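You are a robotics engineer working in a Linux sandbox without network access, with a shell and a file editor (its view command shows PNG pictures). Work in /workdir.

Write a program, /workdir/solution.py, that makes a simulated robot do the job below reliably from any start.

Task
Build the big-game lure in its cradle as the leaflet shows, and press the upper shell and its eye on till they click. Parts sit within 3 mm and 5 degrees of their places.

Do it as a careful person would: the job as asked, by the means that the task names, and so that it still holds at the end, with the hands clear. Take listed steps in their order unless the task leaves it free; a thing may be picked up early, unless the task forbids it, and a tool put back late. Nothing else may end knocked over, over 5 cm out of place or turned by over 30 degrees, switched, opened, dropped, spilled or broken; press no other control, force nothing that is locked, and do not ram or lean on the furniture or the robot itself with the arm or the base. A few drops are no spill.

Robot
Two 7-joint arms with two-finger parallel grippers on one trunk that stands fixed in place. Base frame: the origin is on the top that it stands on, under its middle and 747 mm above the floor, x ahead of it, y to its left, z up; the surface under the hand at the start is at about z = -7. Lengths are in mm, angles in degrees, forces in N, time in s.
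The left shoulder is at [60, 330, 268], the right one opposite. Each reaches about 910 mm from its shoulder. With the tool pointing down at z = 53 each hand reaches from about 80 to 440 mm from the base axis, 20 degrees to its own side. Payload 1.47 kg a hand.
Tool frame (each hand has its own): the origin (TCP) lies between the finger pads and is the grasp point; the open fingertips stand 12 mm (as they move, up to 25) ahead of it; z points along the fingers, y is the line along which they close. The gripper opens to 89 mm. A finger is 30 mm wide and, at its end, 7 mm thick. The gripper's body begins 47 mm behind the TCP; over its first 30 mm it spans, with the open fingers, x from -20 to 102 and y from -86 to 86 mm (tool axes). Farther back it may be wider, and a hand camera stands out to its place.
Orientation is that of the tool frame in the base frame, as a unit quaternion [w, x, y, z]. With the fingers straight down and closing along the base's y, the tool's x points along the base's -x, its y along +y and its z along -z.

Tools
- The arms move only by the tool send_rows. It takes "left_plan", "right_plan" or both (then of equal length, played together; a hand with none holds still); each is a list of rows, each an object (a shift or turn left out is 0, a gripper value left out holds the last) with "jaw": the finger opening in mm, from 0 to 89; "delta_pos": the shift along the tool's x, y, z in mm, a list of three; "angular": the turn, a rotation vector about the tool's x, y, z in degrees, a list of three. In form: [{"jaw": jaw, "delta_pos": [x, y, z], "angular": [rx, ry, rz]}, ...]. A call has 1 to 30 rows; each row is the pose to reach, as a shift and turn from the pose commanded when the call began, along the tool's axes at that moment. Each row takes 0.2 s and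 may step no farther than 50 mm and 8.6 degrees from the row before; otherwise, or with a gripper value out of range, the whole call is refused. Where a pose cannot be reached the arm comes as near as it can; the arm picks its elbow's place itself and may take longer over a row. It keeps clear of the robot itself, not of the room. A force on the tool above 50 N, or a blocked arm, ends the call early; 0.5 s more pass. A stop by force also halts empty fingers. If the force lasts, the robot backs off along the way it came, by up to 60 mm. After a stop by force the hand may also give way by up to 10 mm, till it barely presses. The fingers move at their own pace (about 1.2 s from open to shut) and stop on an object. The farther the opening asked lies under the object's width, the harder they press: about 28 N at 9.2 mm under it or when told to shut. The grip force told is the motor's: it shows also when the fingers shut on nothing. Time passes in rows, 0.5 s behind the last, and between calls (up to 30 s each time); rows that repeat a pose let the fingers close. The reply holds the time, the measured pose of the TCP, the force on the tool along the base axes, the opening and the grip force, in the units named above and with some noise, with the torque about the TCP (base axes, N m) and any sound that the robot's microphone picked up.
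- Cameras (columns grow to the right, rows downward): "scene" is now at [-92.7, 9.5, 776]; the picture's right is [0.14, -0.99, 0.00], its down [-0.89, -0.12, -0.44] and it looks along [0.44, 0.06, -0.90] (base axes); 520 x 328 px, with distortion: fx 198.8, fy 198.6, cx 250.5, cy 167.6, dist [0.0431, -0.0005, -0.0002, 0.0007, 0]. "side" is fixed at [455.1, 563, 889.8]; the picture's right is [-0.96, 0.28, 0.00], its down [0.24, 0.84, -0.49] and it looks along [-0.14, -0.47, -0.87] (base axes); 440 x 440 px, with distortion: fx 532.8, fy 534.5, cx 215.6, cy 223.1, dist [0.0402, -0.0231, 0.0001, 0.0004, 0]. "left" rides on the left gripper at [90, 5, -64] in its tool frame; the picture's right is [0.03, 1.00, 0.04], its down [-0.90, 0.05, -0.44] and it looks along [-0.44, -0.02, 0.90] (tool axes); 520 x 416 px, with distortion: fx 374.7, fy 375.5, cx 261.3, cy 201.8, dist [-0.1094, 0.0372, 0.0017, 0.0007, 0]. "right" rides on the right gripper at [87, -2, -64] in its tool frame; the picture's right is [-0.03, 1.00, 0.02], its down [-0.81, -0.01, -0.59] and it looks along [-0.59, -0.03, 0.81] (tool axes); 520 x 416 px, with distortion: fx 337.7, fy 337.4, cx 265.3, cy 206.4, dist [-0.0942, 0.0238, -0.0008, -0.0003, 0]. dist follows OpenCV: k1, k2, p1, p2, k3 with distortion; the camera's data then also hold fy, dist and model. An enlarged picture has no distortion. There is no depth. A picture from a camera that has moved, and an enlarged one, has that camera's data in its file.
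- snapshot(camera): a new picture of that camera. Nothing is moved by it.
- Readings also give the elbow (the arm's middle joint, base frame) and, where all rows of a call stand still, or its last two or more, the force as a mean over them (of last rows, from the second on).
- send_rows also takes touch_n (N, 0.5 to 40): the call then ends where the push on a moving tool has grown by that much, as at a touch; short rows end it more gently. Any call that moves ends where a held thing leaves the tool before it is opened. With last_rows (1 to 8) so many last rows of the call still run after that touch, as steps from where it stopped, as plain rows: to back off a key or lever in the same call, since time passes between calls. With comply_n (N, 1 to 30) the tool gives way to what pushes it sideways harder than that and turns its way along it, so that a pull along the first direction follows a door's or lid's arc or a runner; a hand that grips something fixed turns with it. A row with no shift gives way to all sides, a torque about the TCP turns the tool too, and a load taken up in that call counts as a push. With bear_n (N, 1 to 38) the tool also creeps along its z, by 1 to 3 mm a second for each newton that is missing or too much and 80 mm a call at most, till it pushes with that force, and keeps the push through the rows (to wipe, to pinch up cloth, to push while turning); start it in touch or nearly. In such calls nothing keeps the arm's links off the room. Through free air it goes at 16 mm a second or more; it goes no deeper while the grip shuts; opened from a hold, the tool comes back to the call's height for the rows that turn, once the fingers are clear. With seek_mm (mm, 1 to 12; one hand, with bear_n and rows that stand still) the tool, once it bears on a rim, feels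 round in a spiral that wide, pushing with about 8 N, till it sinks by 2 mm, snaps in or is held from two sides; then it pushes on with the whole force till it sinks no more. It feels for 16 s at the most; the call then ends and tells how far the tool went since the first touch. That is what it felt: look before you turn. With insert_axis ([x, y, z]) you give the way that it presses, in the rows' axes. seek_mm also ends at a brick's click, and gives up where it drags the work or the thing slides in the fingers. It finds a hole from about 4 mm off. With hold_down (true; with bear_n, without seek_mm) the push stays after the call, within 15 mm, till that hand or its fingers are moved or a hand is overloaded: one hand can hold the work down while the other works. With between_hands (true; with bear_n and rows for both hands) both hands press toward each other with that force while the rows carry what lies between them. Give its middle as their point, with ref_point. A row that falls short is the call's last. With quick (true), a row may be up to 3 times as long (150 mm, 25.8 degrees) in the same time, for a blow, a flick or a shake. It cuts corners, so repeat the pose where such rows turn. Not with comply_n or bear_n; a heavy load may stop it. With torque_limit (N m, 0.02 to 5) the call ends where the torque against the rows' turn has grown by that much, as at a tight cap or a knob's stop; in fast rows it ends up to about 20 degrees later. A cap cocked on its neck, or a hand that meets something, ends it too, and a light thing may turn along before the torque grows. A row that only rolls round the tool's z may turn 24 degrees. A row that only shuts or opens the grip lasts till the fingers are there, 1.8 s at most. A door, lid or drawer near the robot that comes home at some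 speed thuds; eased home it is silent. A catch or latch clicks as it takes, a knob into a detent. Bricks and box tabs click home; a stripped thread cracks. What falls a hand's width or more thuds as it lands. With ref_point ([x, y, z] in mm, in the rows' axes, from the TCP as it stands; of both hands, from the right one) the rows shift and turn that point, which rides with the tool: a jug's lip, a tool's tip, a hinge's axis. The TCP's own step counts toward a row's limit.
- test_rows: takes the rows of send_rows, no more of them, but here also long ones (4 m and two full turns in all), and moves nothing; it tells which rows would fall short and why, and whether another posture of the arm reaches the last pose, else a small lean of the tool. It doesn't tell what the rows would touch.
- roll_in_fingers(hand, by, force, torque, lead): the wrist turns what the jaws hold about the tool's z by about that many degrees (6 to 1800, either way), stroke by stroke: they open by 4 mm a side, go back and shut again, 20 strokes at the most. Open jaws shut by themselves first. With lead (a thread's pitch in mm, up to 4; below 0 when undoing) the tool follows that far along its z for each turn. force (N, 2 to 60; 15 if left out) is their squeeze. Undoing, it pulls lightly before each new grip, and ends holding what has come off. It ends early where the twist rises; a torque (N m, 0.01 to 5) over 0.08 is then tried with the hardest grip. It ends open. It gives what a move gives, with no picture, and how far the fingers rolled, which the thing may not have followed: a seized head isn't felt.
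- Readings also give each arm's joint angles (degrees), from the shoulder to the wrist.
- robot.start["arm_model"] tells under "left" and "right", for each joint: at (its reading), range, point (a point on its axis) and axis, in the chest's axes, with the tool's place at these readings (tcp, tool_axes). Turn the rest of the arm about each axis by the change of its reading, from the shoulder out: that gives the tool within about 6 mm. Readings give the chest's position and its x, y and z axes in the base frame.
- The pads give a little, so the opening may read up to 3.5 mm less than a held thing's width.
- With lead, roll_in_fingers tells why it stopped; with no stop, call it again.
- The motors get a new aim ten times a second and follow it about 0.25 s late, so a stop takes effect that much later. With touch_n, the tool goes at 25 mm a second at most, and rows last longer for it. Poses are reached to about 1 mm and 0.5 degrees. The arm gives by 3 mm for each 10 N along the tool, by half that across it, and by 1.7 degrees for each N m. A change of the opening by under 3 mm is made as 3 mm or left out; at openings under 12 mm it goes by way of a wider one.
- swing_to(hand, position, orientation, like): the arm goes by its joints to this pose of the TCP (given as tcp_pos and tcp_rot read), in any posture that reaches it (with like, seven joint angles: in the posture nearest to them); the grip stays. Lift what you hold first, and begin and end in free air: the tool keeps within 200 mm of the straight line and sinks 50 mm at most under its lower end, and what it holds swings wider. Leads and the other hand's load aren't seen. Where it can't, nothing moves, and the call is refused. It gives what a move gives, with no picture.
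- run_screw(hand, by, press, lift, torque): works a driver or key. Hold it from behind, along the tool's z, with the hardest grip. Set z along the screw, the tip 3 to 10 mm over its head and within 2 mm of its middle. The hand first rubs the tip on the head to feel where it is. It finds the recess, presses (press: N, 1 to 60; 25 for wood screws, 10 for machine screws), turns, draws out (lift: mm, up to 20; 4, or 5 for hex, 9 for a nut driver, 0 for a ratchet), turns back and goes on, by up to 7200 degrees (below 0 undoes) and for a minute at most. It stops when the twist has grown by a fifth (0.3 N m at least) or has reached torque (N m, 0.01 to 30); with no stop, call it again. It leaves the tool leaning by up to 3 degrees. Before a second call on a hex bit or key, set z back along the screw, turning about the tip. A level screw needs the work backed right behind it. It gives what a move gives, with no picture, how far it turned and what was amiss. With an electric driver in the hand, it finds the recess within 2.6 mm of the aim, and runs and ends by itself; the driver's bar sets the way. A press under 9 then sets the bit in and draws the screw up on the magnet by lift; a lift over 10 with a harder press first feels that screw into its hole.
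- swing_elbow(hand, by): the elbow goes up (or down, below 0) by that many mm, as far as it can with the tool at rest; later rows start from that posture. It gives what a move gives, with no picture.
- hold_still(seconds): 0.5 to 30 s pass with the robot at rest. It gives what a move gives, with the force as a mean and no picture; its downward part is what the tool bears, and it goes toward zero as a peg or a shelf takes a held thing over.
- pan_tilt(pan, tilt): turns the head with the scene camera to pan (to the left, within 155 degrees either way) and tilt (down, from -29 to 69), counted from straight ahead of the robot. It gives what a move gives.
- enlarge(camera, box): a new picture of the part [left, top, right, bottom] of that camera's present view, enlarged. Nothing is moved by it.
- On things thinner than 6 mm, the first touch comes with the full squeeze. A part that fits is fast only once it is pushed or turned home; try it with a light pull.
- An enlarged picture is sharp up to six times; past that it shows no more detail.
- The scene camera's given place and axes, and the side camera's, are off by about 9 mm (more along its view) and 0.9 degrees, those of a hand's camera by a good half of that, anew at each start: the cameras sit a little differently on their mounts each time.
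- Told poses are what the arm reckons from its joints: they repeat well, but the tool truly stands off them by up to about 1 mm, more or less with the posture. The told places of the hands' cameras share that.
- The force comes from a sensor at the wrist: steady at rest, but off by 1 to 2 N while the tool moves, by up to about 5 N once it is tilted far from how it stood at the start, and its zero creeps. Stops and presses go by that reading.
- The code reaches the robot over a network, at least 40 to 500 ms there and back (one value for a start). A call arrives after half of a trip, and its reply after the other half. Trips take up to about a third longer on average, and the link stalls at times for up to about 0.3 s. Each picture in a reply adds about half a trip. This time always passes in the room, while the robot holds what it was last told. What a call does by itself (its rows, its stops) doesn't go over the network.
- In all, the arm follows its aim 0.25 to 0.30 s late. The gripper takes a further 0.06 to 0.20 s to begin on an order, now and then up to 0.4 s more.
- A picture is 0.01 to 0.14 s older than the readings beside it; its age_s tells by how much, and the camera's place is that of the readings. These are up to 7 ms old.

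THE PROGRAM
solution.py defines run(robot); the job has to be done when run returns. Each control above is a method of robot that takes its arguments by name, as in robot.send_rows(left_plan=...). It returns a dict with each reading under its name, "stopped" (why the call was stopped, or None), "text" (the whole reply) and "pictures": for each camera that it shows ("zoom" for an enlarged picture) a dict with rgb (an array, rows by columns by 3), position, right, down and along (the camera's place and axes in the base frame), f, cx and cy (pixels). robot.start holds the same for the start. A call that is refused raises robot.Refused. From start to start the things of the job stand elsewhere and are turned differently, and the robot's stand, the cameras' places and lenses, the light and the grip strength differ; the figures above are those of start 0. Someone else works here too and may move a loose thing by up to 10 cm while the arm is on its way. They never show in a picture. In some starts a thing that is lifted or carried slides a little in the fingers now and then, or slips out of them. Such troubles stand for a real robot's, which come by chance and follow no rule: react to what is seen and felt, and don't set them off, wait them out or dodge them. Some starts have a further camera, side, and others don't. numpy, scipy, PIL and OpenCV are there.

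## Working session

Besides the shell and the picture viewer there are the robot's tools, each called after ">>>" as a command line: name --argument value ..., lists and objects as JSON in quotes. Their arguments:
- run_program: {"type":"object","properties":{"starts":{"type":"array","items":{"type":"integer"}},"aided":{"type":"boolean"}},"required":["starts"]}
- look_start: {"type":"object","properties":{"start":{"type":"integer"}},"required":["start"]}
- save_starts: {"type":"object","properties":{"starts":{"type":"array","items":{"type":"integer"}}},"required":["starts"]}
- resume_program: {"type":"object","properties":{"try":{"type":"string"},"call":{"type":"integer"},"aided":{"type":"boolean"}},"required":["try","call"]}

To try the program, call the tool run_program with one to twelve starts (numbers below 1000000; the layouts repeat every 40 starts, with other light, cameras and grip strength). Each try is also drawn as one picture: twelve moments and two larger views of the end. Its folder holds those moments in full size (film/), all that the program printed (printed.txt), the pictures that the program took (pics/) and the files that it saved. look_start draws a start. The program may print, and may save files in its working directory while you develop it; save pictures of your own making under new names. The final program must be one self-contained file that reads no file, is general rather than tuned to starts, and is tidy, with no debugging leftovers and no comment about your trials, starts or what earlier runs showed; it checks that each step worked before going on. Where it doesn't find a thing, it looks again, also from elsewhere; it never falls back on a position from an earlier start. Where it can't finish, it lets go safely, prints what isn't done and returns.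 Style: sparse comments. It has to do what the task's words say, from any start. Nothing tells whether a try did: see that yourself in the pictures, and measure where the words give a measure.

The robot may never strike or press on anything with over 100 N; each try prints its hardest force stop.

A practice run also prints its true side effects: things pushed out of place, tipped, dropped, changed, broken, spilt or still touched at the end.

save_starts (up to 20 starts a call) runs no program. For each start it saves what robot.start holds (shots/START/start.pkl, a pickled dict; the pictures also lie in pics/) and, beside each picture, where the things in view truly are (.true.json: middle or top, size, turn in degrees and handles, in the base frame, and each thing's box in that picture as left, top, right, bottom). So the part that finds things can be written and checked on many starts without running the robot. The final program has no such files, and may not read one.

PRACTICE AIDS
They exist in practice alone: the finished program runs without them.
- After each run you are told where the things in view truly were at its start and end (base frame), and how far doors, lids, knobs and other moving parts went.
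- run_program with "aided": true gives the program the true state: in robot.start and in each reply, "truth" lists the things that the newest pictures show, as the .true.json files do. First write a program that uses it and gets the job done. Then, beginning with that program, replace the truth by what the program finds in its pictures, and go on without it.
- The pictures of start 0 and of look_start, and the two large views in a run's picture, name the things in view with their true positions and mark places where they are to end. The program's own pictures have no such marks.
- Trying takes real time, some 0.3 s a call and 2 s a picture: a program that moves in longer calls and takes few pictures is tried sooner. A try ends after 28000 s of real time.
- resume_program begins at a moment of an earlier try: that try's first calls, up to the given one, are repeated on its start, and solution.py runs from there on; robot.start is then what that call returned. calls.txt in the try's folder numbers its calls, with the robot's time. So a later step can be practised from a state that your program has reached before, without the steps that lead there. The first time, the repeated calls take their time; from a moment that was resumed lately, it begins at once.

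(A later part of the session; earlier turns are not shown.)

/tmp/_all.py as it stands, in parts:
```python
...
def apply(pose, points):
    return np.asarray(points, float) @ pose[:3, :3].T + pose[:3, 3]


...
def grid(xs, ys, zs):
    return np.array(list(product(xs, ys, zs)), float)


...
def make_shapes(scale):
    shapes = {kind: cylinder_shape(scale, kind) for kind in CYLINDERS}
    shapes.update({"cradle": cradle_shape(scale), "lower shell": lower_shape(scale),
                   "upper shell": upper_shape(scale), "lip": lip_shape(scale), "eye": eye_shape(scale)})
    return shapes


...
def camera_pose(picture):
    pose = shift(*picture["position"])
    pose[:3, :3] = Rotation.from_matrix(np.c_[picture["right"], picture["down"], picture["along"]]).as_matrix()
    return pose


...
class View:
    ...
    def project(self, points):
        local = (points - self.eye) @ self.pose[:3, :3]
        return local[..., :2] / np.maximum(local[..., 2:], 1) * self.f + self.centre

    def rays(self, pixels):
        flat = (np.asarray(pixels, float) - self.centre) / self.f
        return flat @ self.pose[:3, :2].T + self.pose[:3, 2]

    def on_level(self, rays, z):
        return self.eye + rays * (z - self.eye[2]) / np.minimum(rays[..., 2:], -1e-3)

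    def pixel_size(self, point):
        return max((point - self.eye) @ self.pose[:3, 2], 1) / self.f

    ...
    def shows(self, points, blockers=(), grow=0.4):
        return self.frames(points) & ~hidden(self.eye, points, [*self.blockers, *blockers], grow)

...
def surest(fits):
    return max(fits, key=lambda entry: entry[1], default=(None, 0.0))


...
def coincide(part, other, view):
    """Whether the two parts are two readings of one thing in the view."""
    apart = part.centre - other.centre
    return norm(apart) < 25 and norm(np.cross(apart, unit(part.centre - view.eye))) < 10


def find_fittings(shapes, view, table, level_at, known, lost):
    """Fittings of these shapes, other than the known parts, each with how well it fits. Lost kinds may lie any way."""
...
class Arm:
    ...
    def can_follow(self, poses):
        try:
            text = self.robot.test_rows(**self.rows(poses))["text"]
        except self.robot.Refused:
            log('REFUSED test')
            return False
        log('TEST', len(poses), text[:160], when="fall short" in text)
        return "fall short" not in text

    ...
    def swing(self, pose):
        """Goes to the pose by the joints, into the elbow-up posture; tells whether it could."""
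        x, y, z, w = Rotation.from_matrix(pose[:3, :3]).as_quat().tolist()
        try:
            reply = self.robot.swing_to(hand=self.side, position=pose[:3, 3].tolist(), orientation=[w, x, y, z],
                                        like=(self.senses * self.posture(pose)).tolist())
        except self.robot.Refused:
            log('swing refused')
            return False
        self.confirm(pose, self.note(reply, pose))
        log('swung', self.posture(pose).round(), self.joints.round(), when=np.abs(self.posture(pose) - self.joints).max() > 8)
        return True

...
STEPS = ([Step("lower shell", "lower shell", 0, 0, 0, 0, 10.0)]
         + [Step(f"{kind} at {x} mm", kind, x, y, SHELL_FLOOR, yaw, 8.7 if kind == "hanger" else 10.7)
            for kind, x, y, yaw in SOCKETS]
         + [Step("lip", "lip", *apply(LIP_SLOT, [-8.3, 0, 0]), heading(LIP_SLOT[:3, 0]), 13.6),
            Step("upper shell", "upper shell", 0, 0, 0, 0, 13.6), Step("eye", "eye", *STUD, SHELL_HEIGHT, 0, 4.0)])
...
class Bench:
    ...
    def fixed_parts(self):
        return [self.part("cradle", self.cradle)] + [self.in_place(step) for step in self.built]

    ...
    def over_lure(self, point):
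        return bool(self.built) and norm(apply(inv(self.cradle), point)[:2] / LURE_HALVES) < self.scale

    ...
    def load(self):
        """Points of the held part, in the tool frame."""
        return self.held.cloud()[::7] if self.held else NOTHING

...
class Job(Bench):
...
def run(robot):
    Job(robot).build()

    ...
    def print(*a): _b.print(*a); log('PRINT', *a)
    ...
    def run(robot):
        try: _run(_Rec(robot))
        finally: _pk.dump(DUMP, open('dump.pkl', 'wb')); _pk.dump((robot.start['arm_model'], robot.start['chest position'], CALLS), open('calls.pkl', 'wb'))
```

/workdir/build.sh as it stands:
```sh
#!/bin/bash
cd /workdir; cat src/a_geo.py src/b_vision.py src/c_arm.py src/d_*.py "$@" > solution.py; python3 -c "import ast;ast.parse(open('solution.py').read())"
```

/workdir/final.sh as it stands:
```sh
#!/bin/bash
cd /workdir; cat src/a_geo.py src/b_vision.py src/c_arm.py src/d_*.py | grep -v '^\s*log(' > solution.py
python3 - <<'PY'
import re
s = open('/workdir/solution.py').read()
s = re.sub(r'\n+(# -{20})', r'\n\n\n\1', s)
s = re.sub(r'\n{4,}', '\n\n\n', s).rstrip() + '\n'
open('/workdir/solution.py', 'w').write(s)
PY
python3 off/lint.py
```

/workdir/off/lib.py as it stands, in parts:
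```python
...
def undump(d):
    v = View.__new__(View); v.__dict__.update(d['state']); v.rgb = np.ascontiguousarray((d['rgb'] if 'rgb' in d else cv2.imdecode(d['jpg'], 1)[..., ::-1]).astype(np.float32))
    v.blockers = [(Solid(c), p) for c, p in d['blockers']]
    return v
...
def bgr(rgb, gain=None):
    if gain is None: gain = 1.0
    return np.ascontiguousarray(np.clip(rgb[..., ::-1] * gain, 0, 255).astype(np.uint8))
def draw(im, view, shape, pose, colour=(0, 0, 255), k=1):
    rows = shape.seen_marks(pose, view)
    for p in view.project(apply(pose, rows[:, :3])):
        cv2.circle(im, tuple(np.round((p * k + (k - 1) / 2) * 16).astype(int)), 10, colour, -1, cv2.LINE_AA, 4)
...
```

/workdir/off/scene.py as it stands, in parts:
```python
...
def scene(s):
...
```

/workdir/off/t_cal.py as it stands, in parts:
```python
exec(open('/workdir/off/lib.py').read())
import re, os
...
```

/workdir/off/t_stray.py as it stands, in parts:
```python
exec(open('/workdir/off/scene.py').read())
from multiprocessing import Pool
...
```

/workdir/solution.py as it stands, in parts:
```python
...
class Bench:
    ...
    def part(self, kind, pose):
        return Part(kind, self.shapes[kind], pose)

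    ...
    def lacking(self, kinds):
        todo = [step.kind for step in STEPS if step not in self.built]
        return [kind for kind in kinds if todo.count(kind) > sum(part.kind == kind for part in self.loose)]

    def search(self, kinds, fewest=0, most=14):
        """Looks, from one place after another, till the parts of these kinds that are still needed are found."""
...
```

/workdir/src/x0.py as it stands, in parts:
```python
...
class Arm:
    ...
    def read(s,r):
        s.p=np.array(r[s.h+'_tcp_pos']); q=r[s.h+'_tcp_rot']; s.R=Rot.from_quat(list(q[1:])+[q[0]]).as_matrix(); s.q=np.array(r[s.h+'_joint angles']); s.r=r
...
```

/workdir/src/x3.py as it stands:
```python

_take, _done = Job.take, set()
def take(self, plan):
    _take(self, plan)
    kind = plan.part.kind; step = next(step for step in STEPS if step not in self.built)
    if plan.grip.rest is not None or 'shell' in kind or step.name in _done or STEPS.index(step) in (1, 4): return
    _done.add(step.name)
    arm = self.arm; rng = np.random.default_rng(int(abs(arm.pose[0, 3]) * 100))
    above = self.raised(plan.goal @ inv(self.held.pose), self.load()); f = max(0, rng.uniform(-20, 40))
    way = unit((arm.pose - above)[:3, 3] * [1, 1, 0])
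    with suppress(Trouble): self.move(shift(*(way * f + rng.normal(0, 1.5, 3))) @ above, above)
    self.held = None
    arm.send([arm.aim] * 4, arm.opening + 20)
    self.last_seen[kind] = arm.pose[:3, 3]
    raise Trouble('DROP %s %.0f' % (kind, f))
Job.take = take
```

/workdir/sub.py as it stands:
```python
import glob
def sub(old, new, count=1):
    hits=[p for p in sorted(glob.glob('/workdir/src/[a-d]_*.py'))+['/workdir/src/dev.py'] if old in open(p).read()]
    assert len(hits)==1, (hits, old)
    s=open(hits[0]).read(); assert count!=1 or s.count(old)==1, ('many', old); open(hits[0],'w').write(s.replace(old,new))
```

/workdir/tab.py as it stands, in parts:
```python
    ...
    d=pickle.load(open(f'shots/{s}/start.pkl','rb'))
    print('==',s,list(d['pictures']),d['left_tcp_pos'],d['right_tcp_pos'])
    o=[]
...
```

```bash
cd /workdir && nproc && cat > off/t_ghost.py <<'EOF'
exec(open('/workdir/off/scene.py').read())
from multiprocessing import Pool
import os
_ra = readings_at
def one(run):
    global readings_at
    cv2.setNumThreads(1)
    D = load(run); j = scene(int(run.split('start')[1]) % 40); j.arm = j.right; res = []; seen = {}
    for i, d in enumerate(D):
        if d['tag'] != 'survey' or not 2 <= len(d['parts']) <= 11: continue
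        n = len(d['parts']) - 1
        view = undump(d); j.cradle, j.lure = d['parts'][0][1], d['parts'][1][1]
        if view.shows(apply(j.lure, grid(range(-100, 101, 10), [0], [10]))).mean() < 0.7 or seen.get(n, 0) >= 3: continue
        seen[n] = seen.get(n, 0) + 1
        if j.scale != d['scale']: j.scale = d['scale']; j.shapes = make_shapes(j.scale)
        j.built = STEPS[:n]; j.table = d['table']; kind = STEPS[n].kind; got = []
        def readings_at(pixel, k, shape, view, level, known, lean):
            if not j.over_lure(view.on_level(view.rays(pixel), level)): return []
            r = _ra(pixel, k, shape, view, level, known, lean); p, s = surest(r)
            if p is not None and not any(coincide(p, o, view) for o in j.fixed_parts()[2:]): got.append((p, s))
            return r
        find_fittings({kind: j.shapes[kind]}, view, j.table, j.level_at, j.fixed_parts(), [kind])
        p, s = surest(got); crop = None
        if s > 0.44:
            im = bgr(view.rgb); draw(im, view, p.shape, p.pose, (0, 255, 0)); w = int(60 / view.pixel_size(p.centre))
            crop = cv2.resize(cv2.getRectSubPix(im, (w, w), tuple(map(float, view.project(p.centre)))), (160, 160))
            cv2.putText(crop, f'{run[9:]}:{i} {kind[:3]} {s:.2f}', (2, 12), 0, 0.45, (0, 255, 255), 1)
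        res.append((run, i, kind, s, crop))
    return res
runs = [os.path.basename(os.path.dirname(f)) for f in sorted(glob.glob('runs/02[4-9]*/dump.pkl') + glob.glob('runs/03*/dump.pkl'))][::-1]
with Pool(4) as p: R_ = sum(p.map(one, runs, 1), [])
print(len(R_), 'views;', np.histogram([r[3] for r in R_], [0, .3, .4, .44, .5, .62, 1])[0])
ims = [r[4] for r in sorted(R_, key=lambda r: -r[3]) if r[4] is not None and r[3] < 0.7][:56]
while len(ims) % 8: ims.append(0 * ims[0])
cv2.imwrite('v/ghost.png', np.vstack([np.hstack(ims[i:i + 8]) for i in range(0, len(ims), 8)]))
EOF
time timeout 570 python3 off/t_ghost.py
```

```text
2
100 views; [60  1  1  5 16 17]
real	1m38.651s
user	3m10.500s
sys	0m2.084s
```

View /workdir/v/ghost.png

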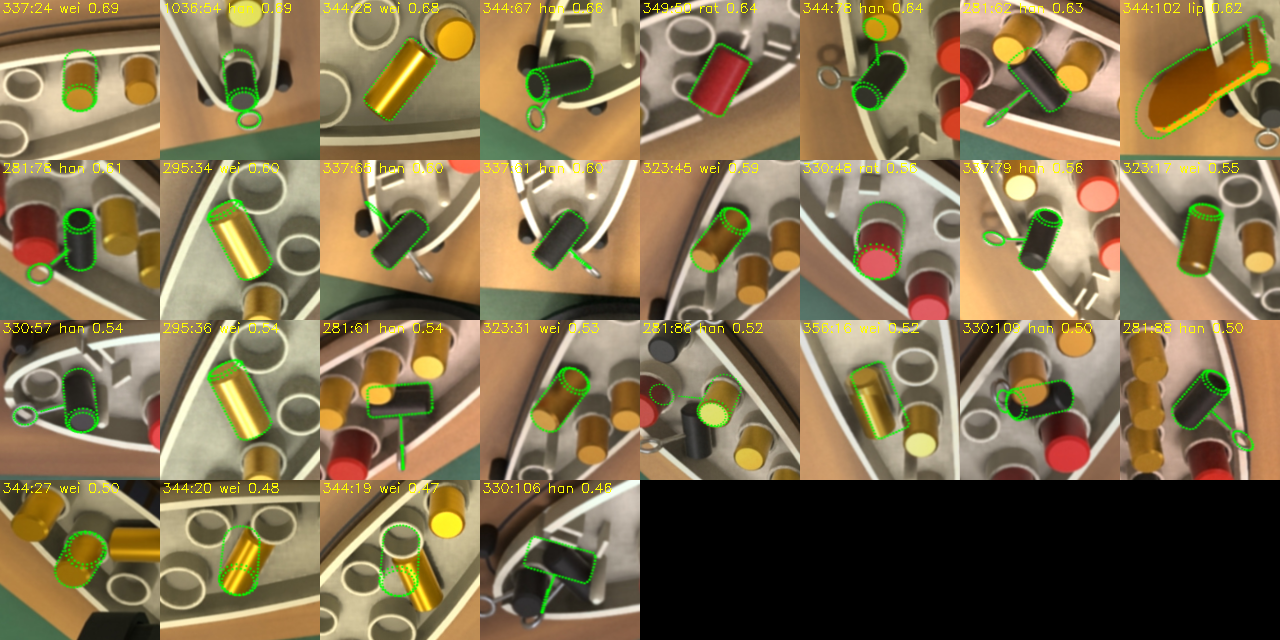

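```bash
cd /workdir && PYTHONPATH=. python3 - <<'EOF'
from sub import sub
sub("""        if share > 0.62 and not any(coincide(part, other, view) for other in [*known, *found]):
""", """        enough = 0.525 if shells[cell] and part and part.kind in lost else 0.62
        if share > enough and not any(coincide(part, other, view) for other in [*known, *found]):
""")
sub("""            lost = self.lacking(kinds) if thorough else []
""", """            lost = (self.lacking(kinds) if len(kinds) > 1 else kinds) if thorough else []
""")
sub("""        self.tried, self.balked, self.origin = [], [], None
""", """        self.tried, self.balked, self.origin, self.fumbled = [], [], None, False
""")
sub("""            self.search([step.kind])
            parts = [part for part in self.loose if part.kind == step.kind]
""", """            self.search([step.kind], fewest=int(self.fumbled))
            parts, self.fumbled = [part for part in self.loose if part.kind == step.kind], False
""")
sub("""        arm = self.arm
        for attempt in range(4):
""", """        arm, self.fumbled = self.arm, bool(self.held)
        for attempt in range(4):
""")
EOF
./final.sh && ./build.sh src/x3.py src/dev.py && python3 -c "import ast;ast.parse(open('solution.py').read())" && grep -n "def survey" -A14 solution.py | head -20
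```

```text
2208 lines; longest 120 ; over 120: []
unused globals {'run'}
Solid unused []; Shape unused []; View unused []; Part unused []; Trouble unused []; Arm unused []; Room unused []; Bench unused []; Cornered unused []; Lost unused []; Job unused []; 
unused attrs set()
[(2158, 'print(f"Trying again: {trouble}.")'), (2198, 'print(f"Giving up: {trouble}.")'), (2203, 'print(f"Not done: {\', \'.join(undone)}." if undone else "The lure is built.")')]
1602:    def survey(self, spot, yaw, kinds, thorough):
1603-        self.use(self.arm_for(spot))
1604-        view = self.look_from(around([*spot, self.table], 260), 380, [yaw], tiles=3)
1605-        log('survey', spot, yaw, view=view, scale=self.scale, table=self.table, side=self.arm.side, leaflet=self.room.leaflet, parts=self.fixed_parts())
1606-        if "shell" in kinds[0]:
1607-            found = [find_shell(kind, self.shapes[kind], view, self.table + 7) for kind in self.lacking(kinds)]
1608-            self.take_stock(view, {part: share for part, share in found if share > 0.6})
1609-        else:
1610-            known = [part for part in self.loose if part.shape.large] + self.fixed_parts()
1611-            shapes = {step.kind: self.shapes[step.kind] for step in STEPS if step not in self.built}
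1612-            lost = (self.lacking(kinds) if len(kinds) > 1 else kinds) if thorough else []
1613-            self.take_stock(view, find_fittings(shapes, view, self.table, self.level_at, known, lost))
1614-        self.ground = np.r_[self.ground[~view.shows(self.ground)], raised_ground(view, self.table, self.loose)]
1615-        log('loose', [(p.kind[:3] + 'L' * p.lying.item(), *p.centre.round().astype(int).tolist()) for p in self.loose])
1616-
```

>>> run_program --starts '[323,330,349,356,337,295]' --aided true

```text
start 323: the program ran to its end; ended at 1839 s after 1244 calls; force stops 0; side effects: none; picture: runs/035_start323/film.png
truly, at the start (base frame, mm): lure cradle middle [248.0, -82.0, 6.0], turned 3.0 degrees; lower lure shell middle [396.0, 213.0, 12.0], turned -113.0 degrees; brass weight middle [268.0, -445.0, 13.0], turned -30.0 degrees; brass weight middle [311.0, -418.0, 13.0], turned 40.0 degrees; brass weight middle [226.0, -302.0, 13.0], turned -94.0 degrees; lure rattle middle [262.0, -245.0, 13.0], turned -2.0 degrees; lure rattle middle [171.0, -292.0, 3.0], turned 50.0 degrees; hook hanger middle [321.0, -363.0, 12.0], turned -15.0 degrees; hook hanger middle [224.0, -423.0, 12.0], turned -111.0 degrees; hook hanger middle [316.0, -256.0, 12.0], turned 105.0 degrees; diving lip middle [294.0, -403.0, 17.0], turned -105.0 degrees; upper lure shell middle [287.0, 271.0, 10.0], turned 67.0 degrees; lure eye middle [184.0, -402.0, 13.0], turned -105.0 degrees; lure leaflet middle [554.0, -58.0, 124.0], turned -105.0 degrees; folded orange t-shirt middle [16.0, -587.0, 22.0], turned -96.0 degrees; folded orange t-shirt middle [26.0, -585.0, 1.0], turned -98.0 degrees
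truly, at the end (base frame, mm): lure cradle middle [248.0, -82.0, 6.0], turned 3.0 degrees; lower lure shell middle [247.0, -76.0, 22.0], turned 3.0 degrees; brass weight middle [223.0, -87.0, 25.0], turned 113.0 degrees; brass weight middle [200.0, -84.0, 25.0], turned 117.0 degrees; brass weight middle [245.0, -88.0, 25.0], turned 73.0 degrees; lure rattle middle [260.0, -63.0, 25.0], turned 29.0 degrees; lure rattle middle [288.0, -65.0, 25.0], turned -49.0 degrees; hook hanger middle [274.0, -98.0, 24.0], turned -88.0 degrees; hook hanger middle [151.0, -80.0, 24.0], turned -178.0 degrees; hook hanger middle [342.0, -71.0, 24.0], turned 2.0 degrees; diving lip middle [325.0, -96.0, 26.0], turned -45.0 degrees; upper lure shell middle [247.0, -76.0, 36.0], turned 3.0 degrees; lure eye middle [322.0, -69.0, 46.0], turned 69.0 degrees; orange t-shirt middle [288.0, -633.0, 23.0], its own corners (two of the hem, then the upper outer ends) [[283.0, -712.0, -8.0], [283.0, -640.0, -8.0], [391.0, -596.0, -8.0], [205.0, -678.0, -8.0]], the middle of its top edge [320.0, -553.0, -4.0], 21% lying open; lure fittings board middle [256.0, -339.0, 1.0], turned -105.0 degrees; lure body board middle [334.0, 228.0, -4.0], turned -105.0 degrees
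Trying again: the part slipped out of the fingers.
Trying again: DROP weight 28.
Trying again: DROP weight 12.
Trying again: the weight is not where it was.
Trying again: the weight is not where it was.
Trying again: the weight is not where it was.
Trying again: DROP rattle 16.
Trying again: DROP hanger 4.
Trying again: DROP hanger 9.
Trying again: DROP hanger 17.
Trying again: the fingers missed the hanger.
Trying again: DROP lip 0.
Trying again: DROP eye 0.
The lure is built.

start 330: the program ran to its end; ended at 2348 s after 1239 calls; force stops 0; side effects: none; picture: runs/035_start330/film.png
truly, at the start (base frame, mm): lure cradle middle [323.0, 51.0, 10.0], turned 83.0 degrees; lower lure shell middle [417.0, 384.0, 14.0], turned 56.0 degrees; brass weight middle [199.0, -354.0, 6.0], turned -107.0 degrees; brass weight middle [303.0, -326.0, 15.0], turned 22.0 degrees; brass weight middle [339.0, -201.0, 15.0], turned -25.0 degrees; lure rattle middle [251.0, -176.0, 15.0], turned -71.0 degrees; lure rattle middle [371.0, -367.0, 6.0], turned -52.0 degrees; hook hanger middle [298.0, -218.0, 14.0], turned -93.0 degrees; hook hanger middle [349.0, -253.0, 14.0], turned 47.0 degrees; hook hanger middle [318.0, -184.0, 14.0], turned -79.0 degrees; diving lip middle [359.0, -312.0, 19.0], turned -82.0 degrees; upper lure shell middle [285.0, 357.0, 12.0], turned 63.0 degrees; lure eye middle [272.0, -349.0, 13.0], turned -78.0 degrees; lure leaflet middle [597.0, 10.0, 125.0], turned -97.0 degrees; orange t-shirt middle [336.0, -549.0, 25.0], its own corners (two of the hem, then the upper outer ends) [[333.0, -628.0, -6.0], [331.0, -556.0, -6.0], [438.0, -509.0, -6.0], [254.0, -596.0, -6.0]], the middle of its top edge [366.0, -468.0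, -2.0], 21% lying open; lure fittings board middle [304.0, -258.0, 2.0], turned -78.0 degrees
truly, at the end (base frame, mm): lure cradle middle [323.0, 51.0, 10.0], turned 83.0 degrees; lower lure shell middle [315.0, 51.0, 27.0], turned 82.0 degrees; brass weight middle [322.0, 23.0, 31.0], turned -157.0 degrees; brass weight middle [328.0, 47.0, 31.0], turned 104.0 degrees; brass weight middle [315.0, -2.0, 31.0], turned 49.0 degrees; lure rattle middle [304.0, 68.0, 31.0], turned -3.0 degrees; lure rattle middle [311.0, 99.0, 31.0], turned 61.0 degrees; hook hanger middle [301.0, -55.0, 30.0], turned -97.0 degrees; hook hanger middle [344.0, 77.0, 30.0], turned -7.0 degrees; hook hanger middle [330.0, 158.0, 30.0], turned 82.0 degrees; diving lip middle [353.0, 131.0, 32.0], turned 32.0 degrees; upper lure shell middle [315.0, 51.0, 43.0], turned 82.0 degrees; lure eye middle [323.0, 135.0, 54.0], turned 5.0 degrees; orange t-shirt middle [336.0, -549.0, 25.0], its own corners (two of the hem, then the upper outer ends) [[333.0, -628.0, -6.0], [331.0, -556.0, -6.0], [438.0, -509.0, -6.0], [254.0, -596.0, -6.0]], the middle of its top edge [366.0, -468.0, -2.0], 21% lying open; lure body board middle [360.0, 353.0, -3.0], turned -90.0 degrees; folded orange t-shirt middle [62.0, -510.0, 24.0], turned -94.0 degrees
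Trying again: DROP weight 36.
Trying again: the weight is not where it was.
Trying again: DROP weight 38.
Trying again: the right arm finds no way.
Trying again: DROP rattle 0.
Trying again: DROP hanger 13.
Trying again: DROP hanger 0.
Trying again: the hanger at 28 mm does not go in.
Trying again: DROP hanger 0.
Trying again: DROP lip 29.
Trying again: DROP eye 37.
The lure is built.

start 349: the program ran to its end; ended at 2306 s after 1085 calls; force stops 0; side effects: none; picture: runs/035_start349/film.png
truly, at the start (base frame, mm): lure cradle middle [330.0, 30.0, 13.0], turned -89.0 degrees; lower lure shell middle [222.0, 339.0, 19.0], turned 97.0 degrees; brass weight middle [365.0, -334.0, 19.0], turned 20.0 degrees; brass weight middle [431.0, -247.0, 19.0], turned 81.0 degrees; brass weight middle [412.0, -352.0, 11.0], turned -114.0 degrees; lure rattle middle [379.0, -161.0, 22.0], turned -164.0 degrees; lure rattle middle [421.0, -155.0, 11.0], turned 96.0 degrees; hook hanger middle [339.0, -157.0, 18.0], turned -131.0 degrees; hook hanger middle [305.0, -220.0, 18.0], turned 29.0 degrees; hook hanger middle [253.0, -238.0, 18.0], turned 175.0 degrees; diving lip middle [399.0, -292.0, 22.0], turned -77.0 degrees; upper lure shell middle [308.0, 329.0, 17.0], turned 112.0 degrees; lure eye middle [305.0, -335.0, 18.0], turned 95.0 degrees; orange t-shirt middle [435.0, -523.0, 30.0], its own corners (two of the hem, then the upper outer ends) [[447.0, -601.0, 0.0], [432.0, -530.0, 0.0], [529.0, -465.0, 0.0], [364.0, -584.0, 0.0]], the middle of its top edge [450.0, -438.0, 4.0], 21% lying open; lure leaflet middle [564.0, 123.0, 131.0], turned -81.0 degrees; folded orange t-shirt middle [159.0, -535.0, 30.0], turned -84.0 degrees
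truly, at the end (base frame, mm): lure cradle middle [330.0, 30.0, 13.0], turned -89.0 degrees; lower lure shell middle [338.0, 31.0, 29.0], turned -88.0 degrees; brass weight middle [330.0, 77.0, 32.0], turned 98.0 degrees; brass weight middle [326.0, 33.0, 32.0], turned 119.0 degrees; brass weight middle [327.0, 55.0, 32.0], turned -36.0 degrees; lure rattle middle [350.0, 19.0, 32.0], turned 146.0 degrees; lure rattle middle [343.0, 5.0, 35.0], turned -72.0 degrees; hook hanger middle [339.0, -157.0, 18.0], turned -131.0 degrees; hook hanger middle [305.0, -220.0, 18.0], turned 29.0 degrees; hook hanger middle [253.0, -238.0, 18.0], turned 175.0 degrees; diving lip middle [399.0, -292.0, 22.0], turned -77.0 degrees; upper lure shell middle [308.0, 329.0, 17.0], turned 112.0 degrees; lure eye middle [305.0, -335.0, 18.0], turned 95.0 degrees; folded orange t-shirt middle [159.0, -535.0, 30.0], turned -84.0 degrees; lure body board middle [288.0, 332.0, 3.0], turned -80.0 degrees; folded orange t-shirt middle [169.0, -530.0, 9.0], turned -86.0 degrees
Trying again: the part slipped out of the fingers.
Trying again: DROP weight 37.
Trying again: DROP weight 18.
Trying again: DROP rattle 1.
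Trying again: there is no way to take the rattle.
Trying again: there is no way to take the rattle.
Trying again: there is no way to take the rattle.
Trying again: there is no way to take the rattle.
Trying again: there is no way to take the rattle.
Trying again: there is no way to take the rattle.
Trying again: there is no way to take the rattle.
Trying again: the rattle is not where it was.
Trying again: there is no way to take the rattle.
Trying again: there is no way to take the rattle.
Trying again: there is no way to take the rattle.
Trying again: there is no way to take the rattle.
Trying again: there is no way to take the rattle.
Trying again: there is no way to take the rattle.
Trying again: there is no way to take the rattle.
Trying again: there is no way to take the rattle.
Trying again: there is no way to take the rattle.
Trying again: there is no way to take the rattle.
Giving up: there is no way to take the rattle.
Not done: rattle at 44 mm, hanger at 91 mm, hanger at 28 mm, hanger at -91 mm, lip, upper shell, eye.

start 356: the program ran to its end; ended at 2224 s after 2622 calls; force stops 0; side effects: none; picture: runs/035_start356/film.png
truly, at the start (base frame, mm): lure cradle middle [252.0, -48.0, 9.0], turned -11.0 degrees; lower lure shell middle [300.0, 244.0, 14.0], turned -97.0 degrees; brass weight middle [264.0, -183.0, 16.0], turned -71.0 degrees; brass weight middle [199.0, -175.0, 6.0], turned -149.0 degrees; brass weight middle [278.0, -238.0, 16.0], turned -122.0 degrees; lure rattle middle [350.0, -347.0, 16.0], turned 40.0 degrees; lure rattle middle [290.0, -356.0, 16.0], turned 11.0 degrees; hook hanger middle [317.0, -246.0, 15.0], turned -27.0 degrees; hook hanger middle [261.0, -290.0, 15.0], turned -170.0 degrees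; hook hanger middle [320.0, -181.0, 15.0], turned 59.0 degrees; diving lip middle [313.0, -341.0, 20.0], turned -84.0 degrees; upper lure shell middle [421.0, 244.0, 12.0], turned -66.0 degrees; lure eye middle [213.0, -349.0, 15.0], turned -97.0 degrees; lure leaflet middle [587.0, 11.0, 126.0], turned -90.0 degrees; orange t-shirt middle [310.0, -567.0, 25.0], its own corners (two of the hem, then the upper outer ends) [[305.0, -646.0, -6.0], [305.0, -573.0, -6.0], [414.0, -530.0, -6.0], [227.0, -612.0, -6.0]], the middle of its top edge [342.0, -487.0, -2.0], 21% lying open; lure fittings board middle [279.0, -279.0, 3.0], turned -97.0 degrees
truly, at the end (base frame, mm): lure cradle middle [252.0, -48.0, 9.0], turned -11.0 degrees; lower lure shell middle [255.0, -41.0, 26.0], turned -10.0 degrees; brass weight middle [227.0, -46.0, 30.0], turned -68.0 degrees; brass weight middle [251.0, -53.0, 30.0], turned -96.0 degrees; brass weight middle [204.0, -39.0, 30.0], turned -87.0 degrees; lure rattle middle [272.0, -31.0, 30.0], turned 101.0 degrees; lure rattle middle [302.0, -39.0, 30.0], turned -38.0 degrees; hook hanger middle [153.0, -22.0, 29.0], turned 170.0 degrees; hook hanger middle [279.0, -71.0, 29.0], turned -101.0 degrees; hook hanger middle [357.0, -59.0, 29.0], turned -10.0 degrees; diving lip middle [331.0, -82.0, 30.0], turned -62.0 degrees; upper lure shell middle [255.0, -41.0, 41.0], turned -10.0 degrees; lure eye middle [336.0, -52.0, 53.0], turned -4.0 degrees; orange t-shirt middle [310.0, -567.0, 25.0], its own corners (two of the hem, then the upper outer ends) [[305.0, -646.0, -6.0], [305.0, -573.0, -6.0], [414.0, -530.0, -6.0], [227.0, -612.0, -6.0]], the middle of its top edge [342.0, -487.0, -2.0], 21% lying open; lure body board middle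 [366.0, 235.0, -3.0], turned -86.0 degrees; lure fittings board middle [279.0, -279.0, 3.0], turned -97.0 degrees
Trying again: DROP weight 34.
Trying again: DROP weight 0.
Trying again: DROP rattle 21.
Trying again: DROP hanger 0.
Trying again: DROP hanger 30.
Trying again: the right arm finds no way.
Trying again: the hanger is still in the hand.
Trying again: the hanger is still in the hand.
Trying again: the hanger is still in the hand.
Trying again: the hanger is still in the hand.
Trying again: the hanger is still in the hand.
Trying again: the hanger is still in the hand.
Trying again: the hanger is still in the hand.
Trying again: the hanger is still in the hand.
Trying again: the hanger is still in the hand.
Trying again: the hanger is still in the hand.
Trying again: the hanger is still in the hand.
Trying again: the hanger is still in the hand.
Trying again: the hanger is still in the hand.
Trying again: the hanger is still in the hand.
Trying again: the hanger is still in the hand.
Trying again: the hanger is still in the hand.
Trying again: DROP hanger 11.
Trying again: DROP lip 11.
Trying again: DROP eye 0.
Giving up: no eye is to be seen.
Not done: eye.

start 337: the program ran to its end; ended at 4586 s after 2124 calls; force stops 0; side effects: none; picture: runs/035_start337/film.png
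truly, at the start (base frame, mm): lure cradle middle [195.0, 38.0, 12.0], turned 180.0 degrees; lower lure shell middle [207.0, 401.0, 18.0], turned 73.0 degrees; brass weight middle [179.0, -226.0, 3.0], turned -55.0 degrees; brass weight middle [331.0, -252.0, 19.0], turned 70.0 degrees; brass weight middle [288.0, -205.0, 19.0], turned -42.0 degrees; lure rattle middle [343.0, -171.0, 19.0], turned 173.0 degrees; lure rattle middle [221.0, -178.0, 19.0], turned -79.0 degrees; hook hanger middle [286.0, -331.0, 17.0], turned 71.0 degrees; hook hanger middle [314.0, -141.0, 8.0], turned -180.0 degrees; hook hanger middle [197.0, -309.0, 8.0], turned 167.0 degrees; diving lip middle [335.0, -296.0, 22.0], turned -80.0 degrees; upper lure shell middle [271.0, 373.0, 16.0], turned -123.0 degrees; lure eye middle [246.0, -345.0, 18.0], turned -81.0 degrees; orange t-shirt middle [376.0, -516.0, 29.0], its own corners (two of the hem, then the upper outer ends) [[387.0, -594.0, -1.0], [372.0, -523.0, -1.0], [470.0, -459.0, -2.0], [304.0, -577.0, -2.0]], the middle of its top edge [391.0, -431.0, 2.0], 21% lying open; lure leaflet middle [543.0, 76.0, 130.0], turned -82.0 degrees; lure fittings board middle [286.0, -260.0, 7.0], turned -81.0 degrees
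truly, at the end (base frame, mm): lure cradle middle [195.0, 38.0, 12.0], turned 180.0 degrees; lower lure shell middle [197.0, 29.0, 28.0], turned -180.0 degrees; brass weight middle [222.0, 39.0, 31.0], turned -179.0 degrees; brass weight middle [239.0, 23.0, 25.0], turned 64.0 degrees; brass weight middle [244.0, 36.0, 31.0], turned -14.0 degrees; lure rattle middle [343.0, -171.0, 19.0], turned 173.0 degrees; lure rattle middle [221.0, -178.0, 19.0], turned -79.0 degrees; hook hanger middle [286.0, -331.0, 17.0], turned 71.0 degrees; hook hanger middle [314.0, -141.0, 8.0], turned -180.0 degrees; hook hanger middle [197.0, -309.0, 8.0], turned 167.0 degrees; diving lip middle [335.0, -296.0, 22.0], turned -80.0 degrees; upper lure shell middle [271.0, 373.0, 16.0], turned -123.0 degrees; lure eye middle [246.0, -345.0, 18.0], turned -81.0 degrees; orange t-shirt middle [375.0, -516.0, 27.0], its own corners (two of the hem, then the upper outer ends) [[387.0, -594.0, -1.0], [372.0, -523.0, -1.0], [469.0, -459.0, -2.0], [304.0, -577.0, -2.0]], the middle of its top edge [391.0, -431.0, 2.0], 21% lying open; lure body board middle [240.0, 388.0, 2.0], turned -97.0 degrees; folded orange t-shirt middle [100.0, -527.0, 28.0], turned -84.0 degrees
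Trying again: DROP weight 7.
Trying again: the weight is not where it was.
Trying again: the weight is not where it was.
Trying again: there is no way to take the weight.
Trying again: there is no way to take the weight.
Trying again: there is no way to take the weight.
Trying again: there is no way to take the weight.
Trying again: there is no way to take the weight.
Trying again: there is no way to take the weight.
Trying again: there is no way to take the weight.
Trying again: there is no way to take the weight.
Trying again: there is no way to take the weight.
Trying again: there is no way to take the weight.
Trying again: there is no way to take the weight.
Trying again: the weight is not where it was.
Trying again: there is no way to take the weight.
Trying again: there is no way to take the weight.
Trying again: there is no way to take the weight.
Trying again: the weight is not where it was.
Trying again: the weight is not where it was.
Trying again: there is no way to take the weight.
Trying again: there is no way to take the weight.
Giving up: the weight is not where it was.
Not done: weight at -2 mm, rattle at 14 mm, rattle at 44 mm, hanger at 91 mm, hanger at 28 mm, hanger at -91 mm, lip, upper shell, eye.

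start 295: the program ran to its end; ended at 1638 s after 970 calls; force stops 0; side effects: none; picture: runs/035_start295/film.png
truly, at the start (base frame, mm): lure cradle middle [277.0, 14.0, 14.0], turned -24.0 degrees; lower lure shell middle [390.0, 358.0, 20.0], turned -138.0 degrees; brass weight middle [350.0, -224.0, 21.0], turned 151.0 degrees; brass weight middle [297.0, -373.0, 21.0], turned -176.0 degrees; brass weight middle [398.0, -335.0, 21.0], turned -4.0 degrees; lure rattle middle [395.0, -163.0, 11.0], turned 24.0 degrees; lure rattle middle [319.0, -160.0, 11.0], turned -103.0 degrees; hook hanger middle [282.0, -198.0, 19.0], turned 8.0 degrees; hook hanger middle [316.0, -286.0, 19.0], turned 29.0 degrees; hook hanger middle [291.0, -316.0, 19.0], turned -174.0 degrees; diving lip middle [362.0, -307.0, 25.0], turned -92.0 degrees; upper lure shell middle [276.0, 371.0, 18.0], turned 55.0 degrees; lure eye middle [266.0, -368.0, 19.0], turned -80.0 degrees; lure leaflet middle [560.0, 0.0, 130.0], turned -92.0 degrees; orange t-shirt middle [366.0, -551.0, 29.0], its own corners (two of the hem, then the upper outer ends) [[368.0, -630.0, -2.0], [361.0, -558.0, -2.0], [466.0, -505.0, -2.0], [288.0, -604.0, -2.0]], the middle of its top edge [391.0, -468.0, 2.0], 21% lying open; lure fittings board middle [310.0, -278.0, 7.0], turned -80.0 degrees
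truly, at the end (base frame, mm): lure cradle middle [277.0, 14.0, 14.0], turned -24.0 degrees; lower lure shell middle [279.0, 22.0, 32.0], turned -24.0 degrees; brass weight middle [272.0, 11.0, 35.0], turned 151.0 degrees; brass weight middle [249.0, 23.0, 35.0], turned -18.0 degrees; brass weight middle [227.0, 37.0, 35.0], turned 73.0 degrees; lure rattle middle [327.0, 13.0, 35.0], turned -84.0 degrees; lure rattle middle [298.0, 28.0, 35.0], turned -78.0 degrees; hook hanger middle [378.0, -23.0, 34.0], turned -25.0 degrees; hook hanger middle [296.0, -14.0, 34.0], turned -115.0 degrees; hook hanger middle [291.0, 4.0, 38.0], turned -27.0 degrees; diving lip middle [362.0, -307.0, 25.0], turned -92.0 degrees; upper lure shell middle [276.0, 371.0, 18.0], turned 55.0 degrees; lure eye middle [266.0, -368.0, 19.0], turned -80.0 degrees; lure body board middle [321.0, 355.0, 2.0], turned -120.0 degrees; orange t-shirt middle [366.0, -551.0, 29.0], its own corners (two of the hem, then the upper outer ends) [[368.0, -630.0, -2.0], [361.0, -558.0, -2.0], [466.0, -505.0, -2.0], [288.0, -604.0, -2.0]], the middle of its top edge [391.0, -468.0, 2.0], 21% lying open; lure fittings board middle [310.0, -278.0, 7.0], turned -80.0 degrees
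Trying again: DROP weight 0.
Trying again: DROP weight 0.
Trying again: DROP rattle 34.
Trying again: DROP hanger 0.
Trying again: DROP hanger 12.
Trying again: the hanger at 28 mm does not go in.
Trying again: the hanger is not where it was.
Giving up: no hanger is to be seen.
Not done: hanger at -91 mm, lip, upper shell, eye.
```

```bash
cd /workdir && ./final.sh >/dev/null; cp -r src bak/src_035; L=runs/035_start356/log.txt; n=$(grep -n "right arm finds no way" $L | head -1 | cut -d: -f1); p=$(head -$n $L | grep -n " plan hanger" | tail -1 | cut -d: -f1); sed -n "$((p-3)),$((p+14))p" $L | cut -c1-230; echo ...; n2=$(grep -n "still in the hand" $L | tail -1 | cut -d: -f1); sed -n "$((n2)),$((n2+400))p" $L | grep -v -E "no move|no swing" | head -8 | cut -c1-200; echo; awk -v a=$n -v b=$n2 'NR>a&&NR<b{print $2,$3}' $L | sort | uniq -c | sort -rn | head -5; grep -A8 "DROP eye" $L | cut -c1-200; cat src/d_1room.py
```

```text
747 plan hanger at -91 mm right 17.60 tool [249.28 -100.55 41.84|176.7 9.8 -160.2] grip [-0.00 22.63 34.81|180.0 -80.0 -90.0] put [364.87 -8.46 53.24|180.0 -69.0 -70.6]
758   view 69 examine hanger 0.74 [281.12 -87.16 19.18|90.2 2.5 -69.4] moved [-0.26  0.07 -0.03] foot 20.02
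758 TEST 13 right hand would fall short: row 12, 13 (row 12: joint 5, 6 at its end (1 is at the shoulder); short by 7.0 mm and 14.0 degrees; another posture of the arm reac
758 plan hanger at -91 mm right 14.91 tool [248.81 -100.36 41.66|177.4 10.2 -159.9] grip [-0.00 22.63 34.81|180.0 -80.0 -90.0] put [364.87 -8.46 53.24|180.0 -69.0 -70.6]
768 gripped 10.90 11.16 from 27.16 off [0.32 -0.70 0.27|0.1 0.2 0.4] [0.2 0.  0.1]
770 weight 0.20
770 swing refused
781 held hange 0.76 [-0.07 -0.21 -0.04] [-0.26 -0.08 -1.92] y -0.21
781 TEST 1 right hand would fall short: row 1 (row 1: joint 5, 6 at its end (1 is at the shoulder); short by 4.0 mm and 7.0 degrees; another posture of the arm reaches the
781 no swing
781 no move [364.09 -9.15 108.90|-174.7 -69.0 -76.0] False
781 no swing
786 TEST 4 right hand would fall short: row 4 (row 4: joint 5, 6 at its end (1 is at the shoulder); short by 13.0 mm and 6.0 degrees; another posture of the arm reaches th
786 swing refused
786 no move [364.09 -9.15 108.90|-174.7 -69.0 -76.0] False
786 swing refused
788 TEST 5 right hand would fall short: row 5 (row 5: joint 5, 6 at its end (1 is at the shoulder); short by 15.0 mm and 6.0 degrees; another posture of the arm reaches th
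788 swing refused
...
1377 PRINT Trying again: the hanger is still in the hand.
1380 TEST 4 right hand would fall short: row 3, 4 (row 3: joint 1, 6, 7 at its end (1 is at the shoulder); short by 23.0 mm and 27.0 degrees; another posture of the arm rea
1380 swing refused
1380 swing refused
1383 TEST 4 right hand would fall short: row 2, 3, 4 (row 2: joint 1, 6, 7 at its end (1 is at the shoulder); short by 4.0 mm and 2.0 degrees; another posture of the arm re
1383 swing refused
1383 swing refused
1385 TEST 5 right hand would fall short: row 3, 4, 5 (row 3: joint 6, 7 at its end (1 is at the shoulder); short by 53.0 mm and 22.0 degrees; another posture of the arm rea

    448 swing refused
    240 no move
    189 TEST 4
     51 TEST 5
     15 PRINT Trying
1980 PRINT Trying again: DROP eye 0.
1984   view 118 survey [334.1 -54.3] -10
1984 loose []
1991   view 119 survey [334.1 -54.3] 55
1991 loose []
1996   view 120 survey [ 263.16 -315.33] 0
1996 loose []
2004   view 121 survey [334.1 -54.3] -90
2004 loose []


# ---------------------------------------------------------------- the room

class Room:
    """The leaflet and the walls, and ways for the hands that keep off them."""
    FRONT = np.array([-0.89, 0, 0.45])
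    STAND = Solid(np.r_[grid((-3, 195), (-230, 230), [0]), grid([132], (-230, 230), [270])])

    def __init__(self, view, table):
        self.leaflet = self.find_leaflet(view, table)
        self.walls = self.find_walls(view, table)

    @staticmethod
    def find_leaflet(view, table):
        """Pose of the middle of the leaflet's lower edge, with x pointing behind it."""
        edges = []
        xs, ys = np.arange(-130, 130, 4.0), np.arange(-560, 480, 10.0)
        for yaw in range(-34, 35, 2):
            frame = shift(500, 0, table) @ turn(z=yaw)
            paper = view.colours(apply(frame, grid(xs, ys, [0])))[:, [0, 2]].min(1).reshape(len(xs), len(ys)).clip(0)
            rise = np.clip(np.log((paper[2:] + 10) / (paper[:-2] + 10)), 0, 0.6)
            score = cv2.blur(rise, (45, 1), borderType=cv2.BORDER_CONSTANT)
            i, j = np.unravel_index(cv2.blur(score, (5, 1)).argmax(), score.shape)
            edges.append((score[i, j], frame @ shift(xs[i + 1], ys[j])))
        return max(edges, key=lambda entry: entry[0])[1]

    @staticmethod
    def find_walls(view, table):
        """Planes that face out along the far and the left edge of the mat, with a margin for the camera's error."""
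        flat, points = view.plan(np.array([300, 0, table]), 1000, 6.0)
        hue = (flat[..., 1].clip(0) + 5) / (flat[..., 0].clip(0) + 5) * view.frames(points)
        mat = grown(grown(hue > np.percentile(hue[120:-120, 120:-120], 85) / 1.14, -4), 4)
        corners = cv2.boxPoints(cv2.minAreaRect(points[mat][:, :2].astype(np.float32)))
        normals = unit(corners - np.roll(corners, 1, axis=0))
        normals = normals[normals.argmax(0)]
        return np.c_[normals, np.zeros(2), 25 - (corners @ normals.T).max(0)]

    def measure_wall(self, view, table):
        """Corrects the left wall by a hand camera's view, if that shows the edge of the mat."""
        normal, offsets = self.walls[1, :3], np.arange(-40, 90, 2.0)
        feet = np.outer(np.arange(-100, 700, 10), np.cross(normal, UP)) - self.walls[1, 3] * normal + table * UP
        points = feet[:, None] + offsets[:, None] * normal
        rgb = view.sample(view.project(points)).clip(0) + 5
        seen = view.shows(points.reshape(-1, 3), grow=8).reshape(points.shape[:2])
        hue = np.where(seen, rgb[..., 1] / rgb[..., 0], np.nan)
        edges = offsets[:-5][(hue[:, :-5] > 1.12 * hue[:, 5:]).sum(0) > 10]
        log('wall', self.walls[1], edges)
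        if len(edges):
            self.walls[1, 3] += 14 - edges[-1]

    def leaflet_gap(self, pose, load=NOTHING):
        points = apply(inv(self.leaflet) @ pose, np.r_[HAND_CORNERS, load])
        return np.max([points @ self.FRONT, points[:, 2] - 265, np.abs(points[:, 1]) - 225], axis=0).min()

    def wall_gap(self, tool, points, axes):
        """How far the hand and the joints' housings stay from the walls."""
        halves = axes[3:] * np.array([[45], [0], [25], [0]])
        beyond = [(corners @ self.walls[:, :3].T + self.walls[:, 3]).max()
                  for corners in (np.r_[points[3:] - halves, points[3:] + halves], apply(tool, HAND_CORNERS))]
        return -max(beyond[0] + 55, beyond[1] + 10)

    def is_roomy(self, arm):
        """Whether the walls are beyond the reach of the arm's elbow."""
        return (self.walls @ np.r_[arm.shoulder, 1]).max() < -430

    def cost(self, arm, pose, load=NOTHING):
        """About 0 for an easy pose; from about 20 on it is likely out of reach or too near the leaflet or a wall."""
        joints = arm.posture(pose)
        tool, points, axes = arm.chain(joints)
        span, (twist, bend, roll) = norm(points[5] - arm.shoulder), np.abs(joints[4:])
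        excess = [(175 - span) / 18, (span - 590) / 12, (25 - bend) / 8, (bend - 115) / 10, (roll - 150) / 6,
                  (twist - 100) / 20, (abs(joints[0]) - 150) / 6, norm((tool - pose)[:3, 3]) / 8,
                  (25 - arm.column_gap(tool, points, axes)) / 5, (40 - self.wall_gap(tool, points, axes)) / 4,
                  (22 - self.leaflet_gap(pose, load)) / 4]
        return float((np.maximum(excess, 0) ** 2).sum() + (roll / 250) ** 2)

    def clears(self, arm, postures, load, floor):
        """Whether the arm keeps off the walls, the leaflet and the floor, or at least comes no nearer than it is."""
        chains = [arm.chain(joints) for joints in postures]
        gaps = np.array([(self.wall_gap(*chain) - 18, self.leaflet_gap(chain[0], load) - 18,
                          lowest(chain[0], load) - floor) for chain in chains])
        allowed = np.minimum(np.minimum(gaps[0], gaps[-1] * [0, 1, 1]) - 3, 0)
        return (gaps >= allowed).all()

    def route(self, arm, start, goal, load=NOTHING):
        """Poses from start to goal that keep the wrist in its range and clear of the arm's column and the leaflet."""
        yaws = [tool_yaw(pose) for pose in (start, goal)]
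        tilts = [rotvec(inv(facing_down(yaw)) @ pose) for yaw, pose in zip(yaws, (start, goal))]
        first, last = arm.posture(start), arm.posture(goal)
        spin = (last[0] - last[6]) - (first[0] - first[6])
        if start is arm.pose and abs(arm.joints[6] - first[6]) > 270:
            spin += 360 * np.sign(arm.joints[6] - first[6])
        spin += wrap(yaws[1] - yaws[0] - spin)
        floor = min(lowest(start, load), lowest(goal, load))
        radius = min(max(norm((pose[:3, 3] - arm.shoulder)[:2]) for pose in (start, goal)) + abs(spin), 250)
        count = int(np.clip(max(norm((goal - start)[:3, 3]) / 60, abs(spin) / 30), 1, 9))
        poses = []
        for share in np.arange(1, count) / count:
            spot = start[:3, 3] + share * (goal - start)[:3, 3]
            out = (spot - arm.shoulder) * [1, 1, 0]
            pose = shift(*(spot + unit(out) * max(0, radius - norm(out))))
            pose = pose @ facing_down(yaws[0] + share * spin) @ turn(*(tilts[0] + share * (tilts[1] - tilts[0])))
            pose = shift(z=max(0, floor - lowest(pose, load))) @ pose
            outward = (shift(*(unit(out) * more)) @ pose for more in range(0, 150, 15))
            pose = next((pose for pose in outward if arm.column_gap(*arm.chain(arm.posture(pose))) > 40), pose)
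            poses.append(shift(*(self.leaflet[:3, :3] @ self.FRONT * max(0, 30 - self.leaflet_gap(pose, load)))) @ pose)
        return poses + [goal]
```

```bash
cd /workdir && cat > off/t_stuck.py <<'EOF'
exec(open('/workdir/off/lib.py').read())
import collections, re
_, _, C = pickle.load(open('runs/035_start356/calls.pkl', 'rb'))
cs = [c for c in C if 769 <= c['before']['t'] <= 1460]
print(collections.Counter(re.sub(r'[\d.]+', 'N', c['refused'])[:230] for c in cs if 'refused' in c).most_common(4))
k = 0
for c in cs:
    if c['name'] == 'test_rows': continue
    k += 1
    if k > 16 and not (c['name'] == 'swing_to' and 'after' in c): continue
    if 'refused' in c: print('%.0f' % c['before']['t'], '  refused ->', np.round(c['args']['position']), np.round(c['args']['like']), c['refused'][:70])
    else: print('%.0f' % c['before']['t'], c['name'], np.round(c['after']['right_tcp_pos']), np.round(c['after']['right_joint angles']), 'from', np.round(c['before']['right_joint angles']) if c['name'] == 'swing_to' else '')
EOF
python3 off/t_stuck.py; python3 - <<'EOF'
exec(open('/workdir/off/lib.py').read())
D = load('035_start356'); ims = []
for i in (118, 119, 121):
    v = undump(D[i]); c = np.array([336, -52, 53.]); w = int(90 / v.pixel_size(c))
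    ims.append(cv2.resize(cv2.getRectSubPix(bgr(v.rgb), (w, w), tuple(map(float, v.project(c)))), (260, 260)))
cv2.imwrite('v/eye.png', np.hstack(ims))
EOF
```

```text
[('it found no way there; nothing moved', 480)]
770   refused -> [313. -49. 113.] [ 48.  -7.   0. 145.   0.   8. 178.] it found no way there; nothing moved
770 send_rows [305. -55. 112.] [ 52. -17.   3. 166.  56.   6. -67.] from 
775 send_rows [361. -12. 110.] [ 85.  80. -47.  54. 173. -95. -60.] from 
780 send_rows [362. -13. 110.] [ 85.  81. -47.  54. 173. -95. -59.] from 
781 send_rows [ 233. -150.  307.] [ 135.  -41.  -52.  123.  149.  -86. -133.] from 
786   refused -> [331. -44. 158.] [ 71.   6.   0. 131. -49.  75. 141.] it found no way there; nothing moved
786   refused -> [ 233. -150.  387.] [ 46. -42.   0. 126.   0.  96.  -0.] it found no way there; nothing moved
786 send_rows [ 233. -150.  387.] [ 129.  -32.  -49.  107.  157.  -95. -144.] from 
788   refused -> [338. -37. 165.] [ 72.  11.   0. 124. -47.  82. 143.] it found no way there; nothing moved
788   refused -> [ 233. -149.  305.] [ 46. -46.   0. 142.  -0.  84.   0.] it found no way there; nothing moved
788 send_rows [ 232. -150.  305.] [ 126.  -34.  -50.  122.  154.  -82. -142.] from 
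790   refused -> [331. -44. 158.] [ 71.   6.   0. 132. -49.  75. 141.] it found no way there; nothing moved
790   refused -> [ 232. -148.  305.] [ 47. -46.   0. 142.  -0.  84.   0.] it found no way there; nothing moved
790 send_rows [ 232. -148.  305.] [ 126.  -34.  -51.  122.  154.  -82. -142.] from 
791   refused -> [331. -44. 158.] [ 71.   6.   0. 131. -49.  75. 141.] it found no way there; nothing moved
791 send_rows [ 232. -148.  305.] [ 126.  -34.  -51.  122.  154.  -82. -142.] from 
1406 swing_to [ 259. -123.  264.] [ 44. -38.   1. 144.   1.  74.  45.] from [ 143.  -29.  -48.  115.  158.  -87. -148.]
1436 swing_to [ 298. -255.  132.] [ 18. -39.  -1. 167.  -0.  52. -76.] from [ 75. -26.  -3. 136.  -1.  70. -37.]
```

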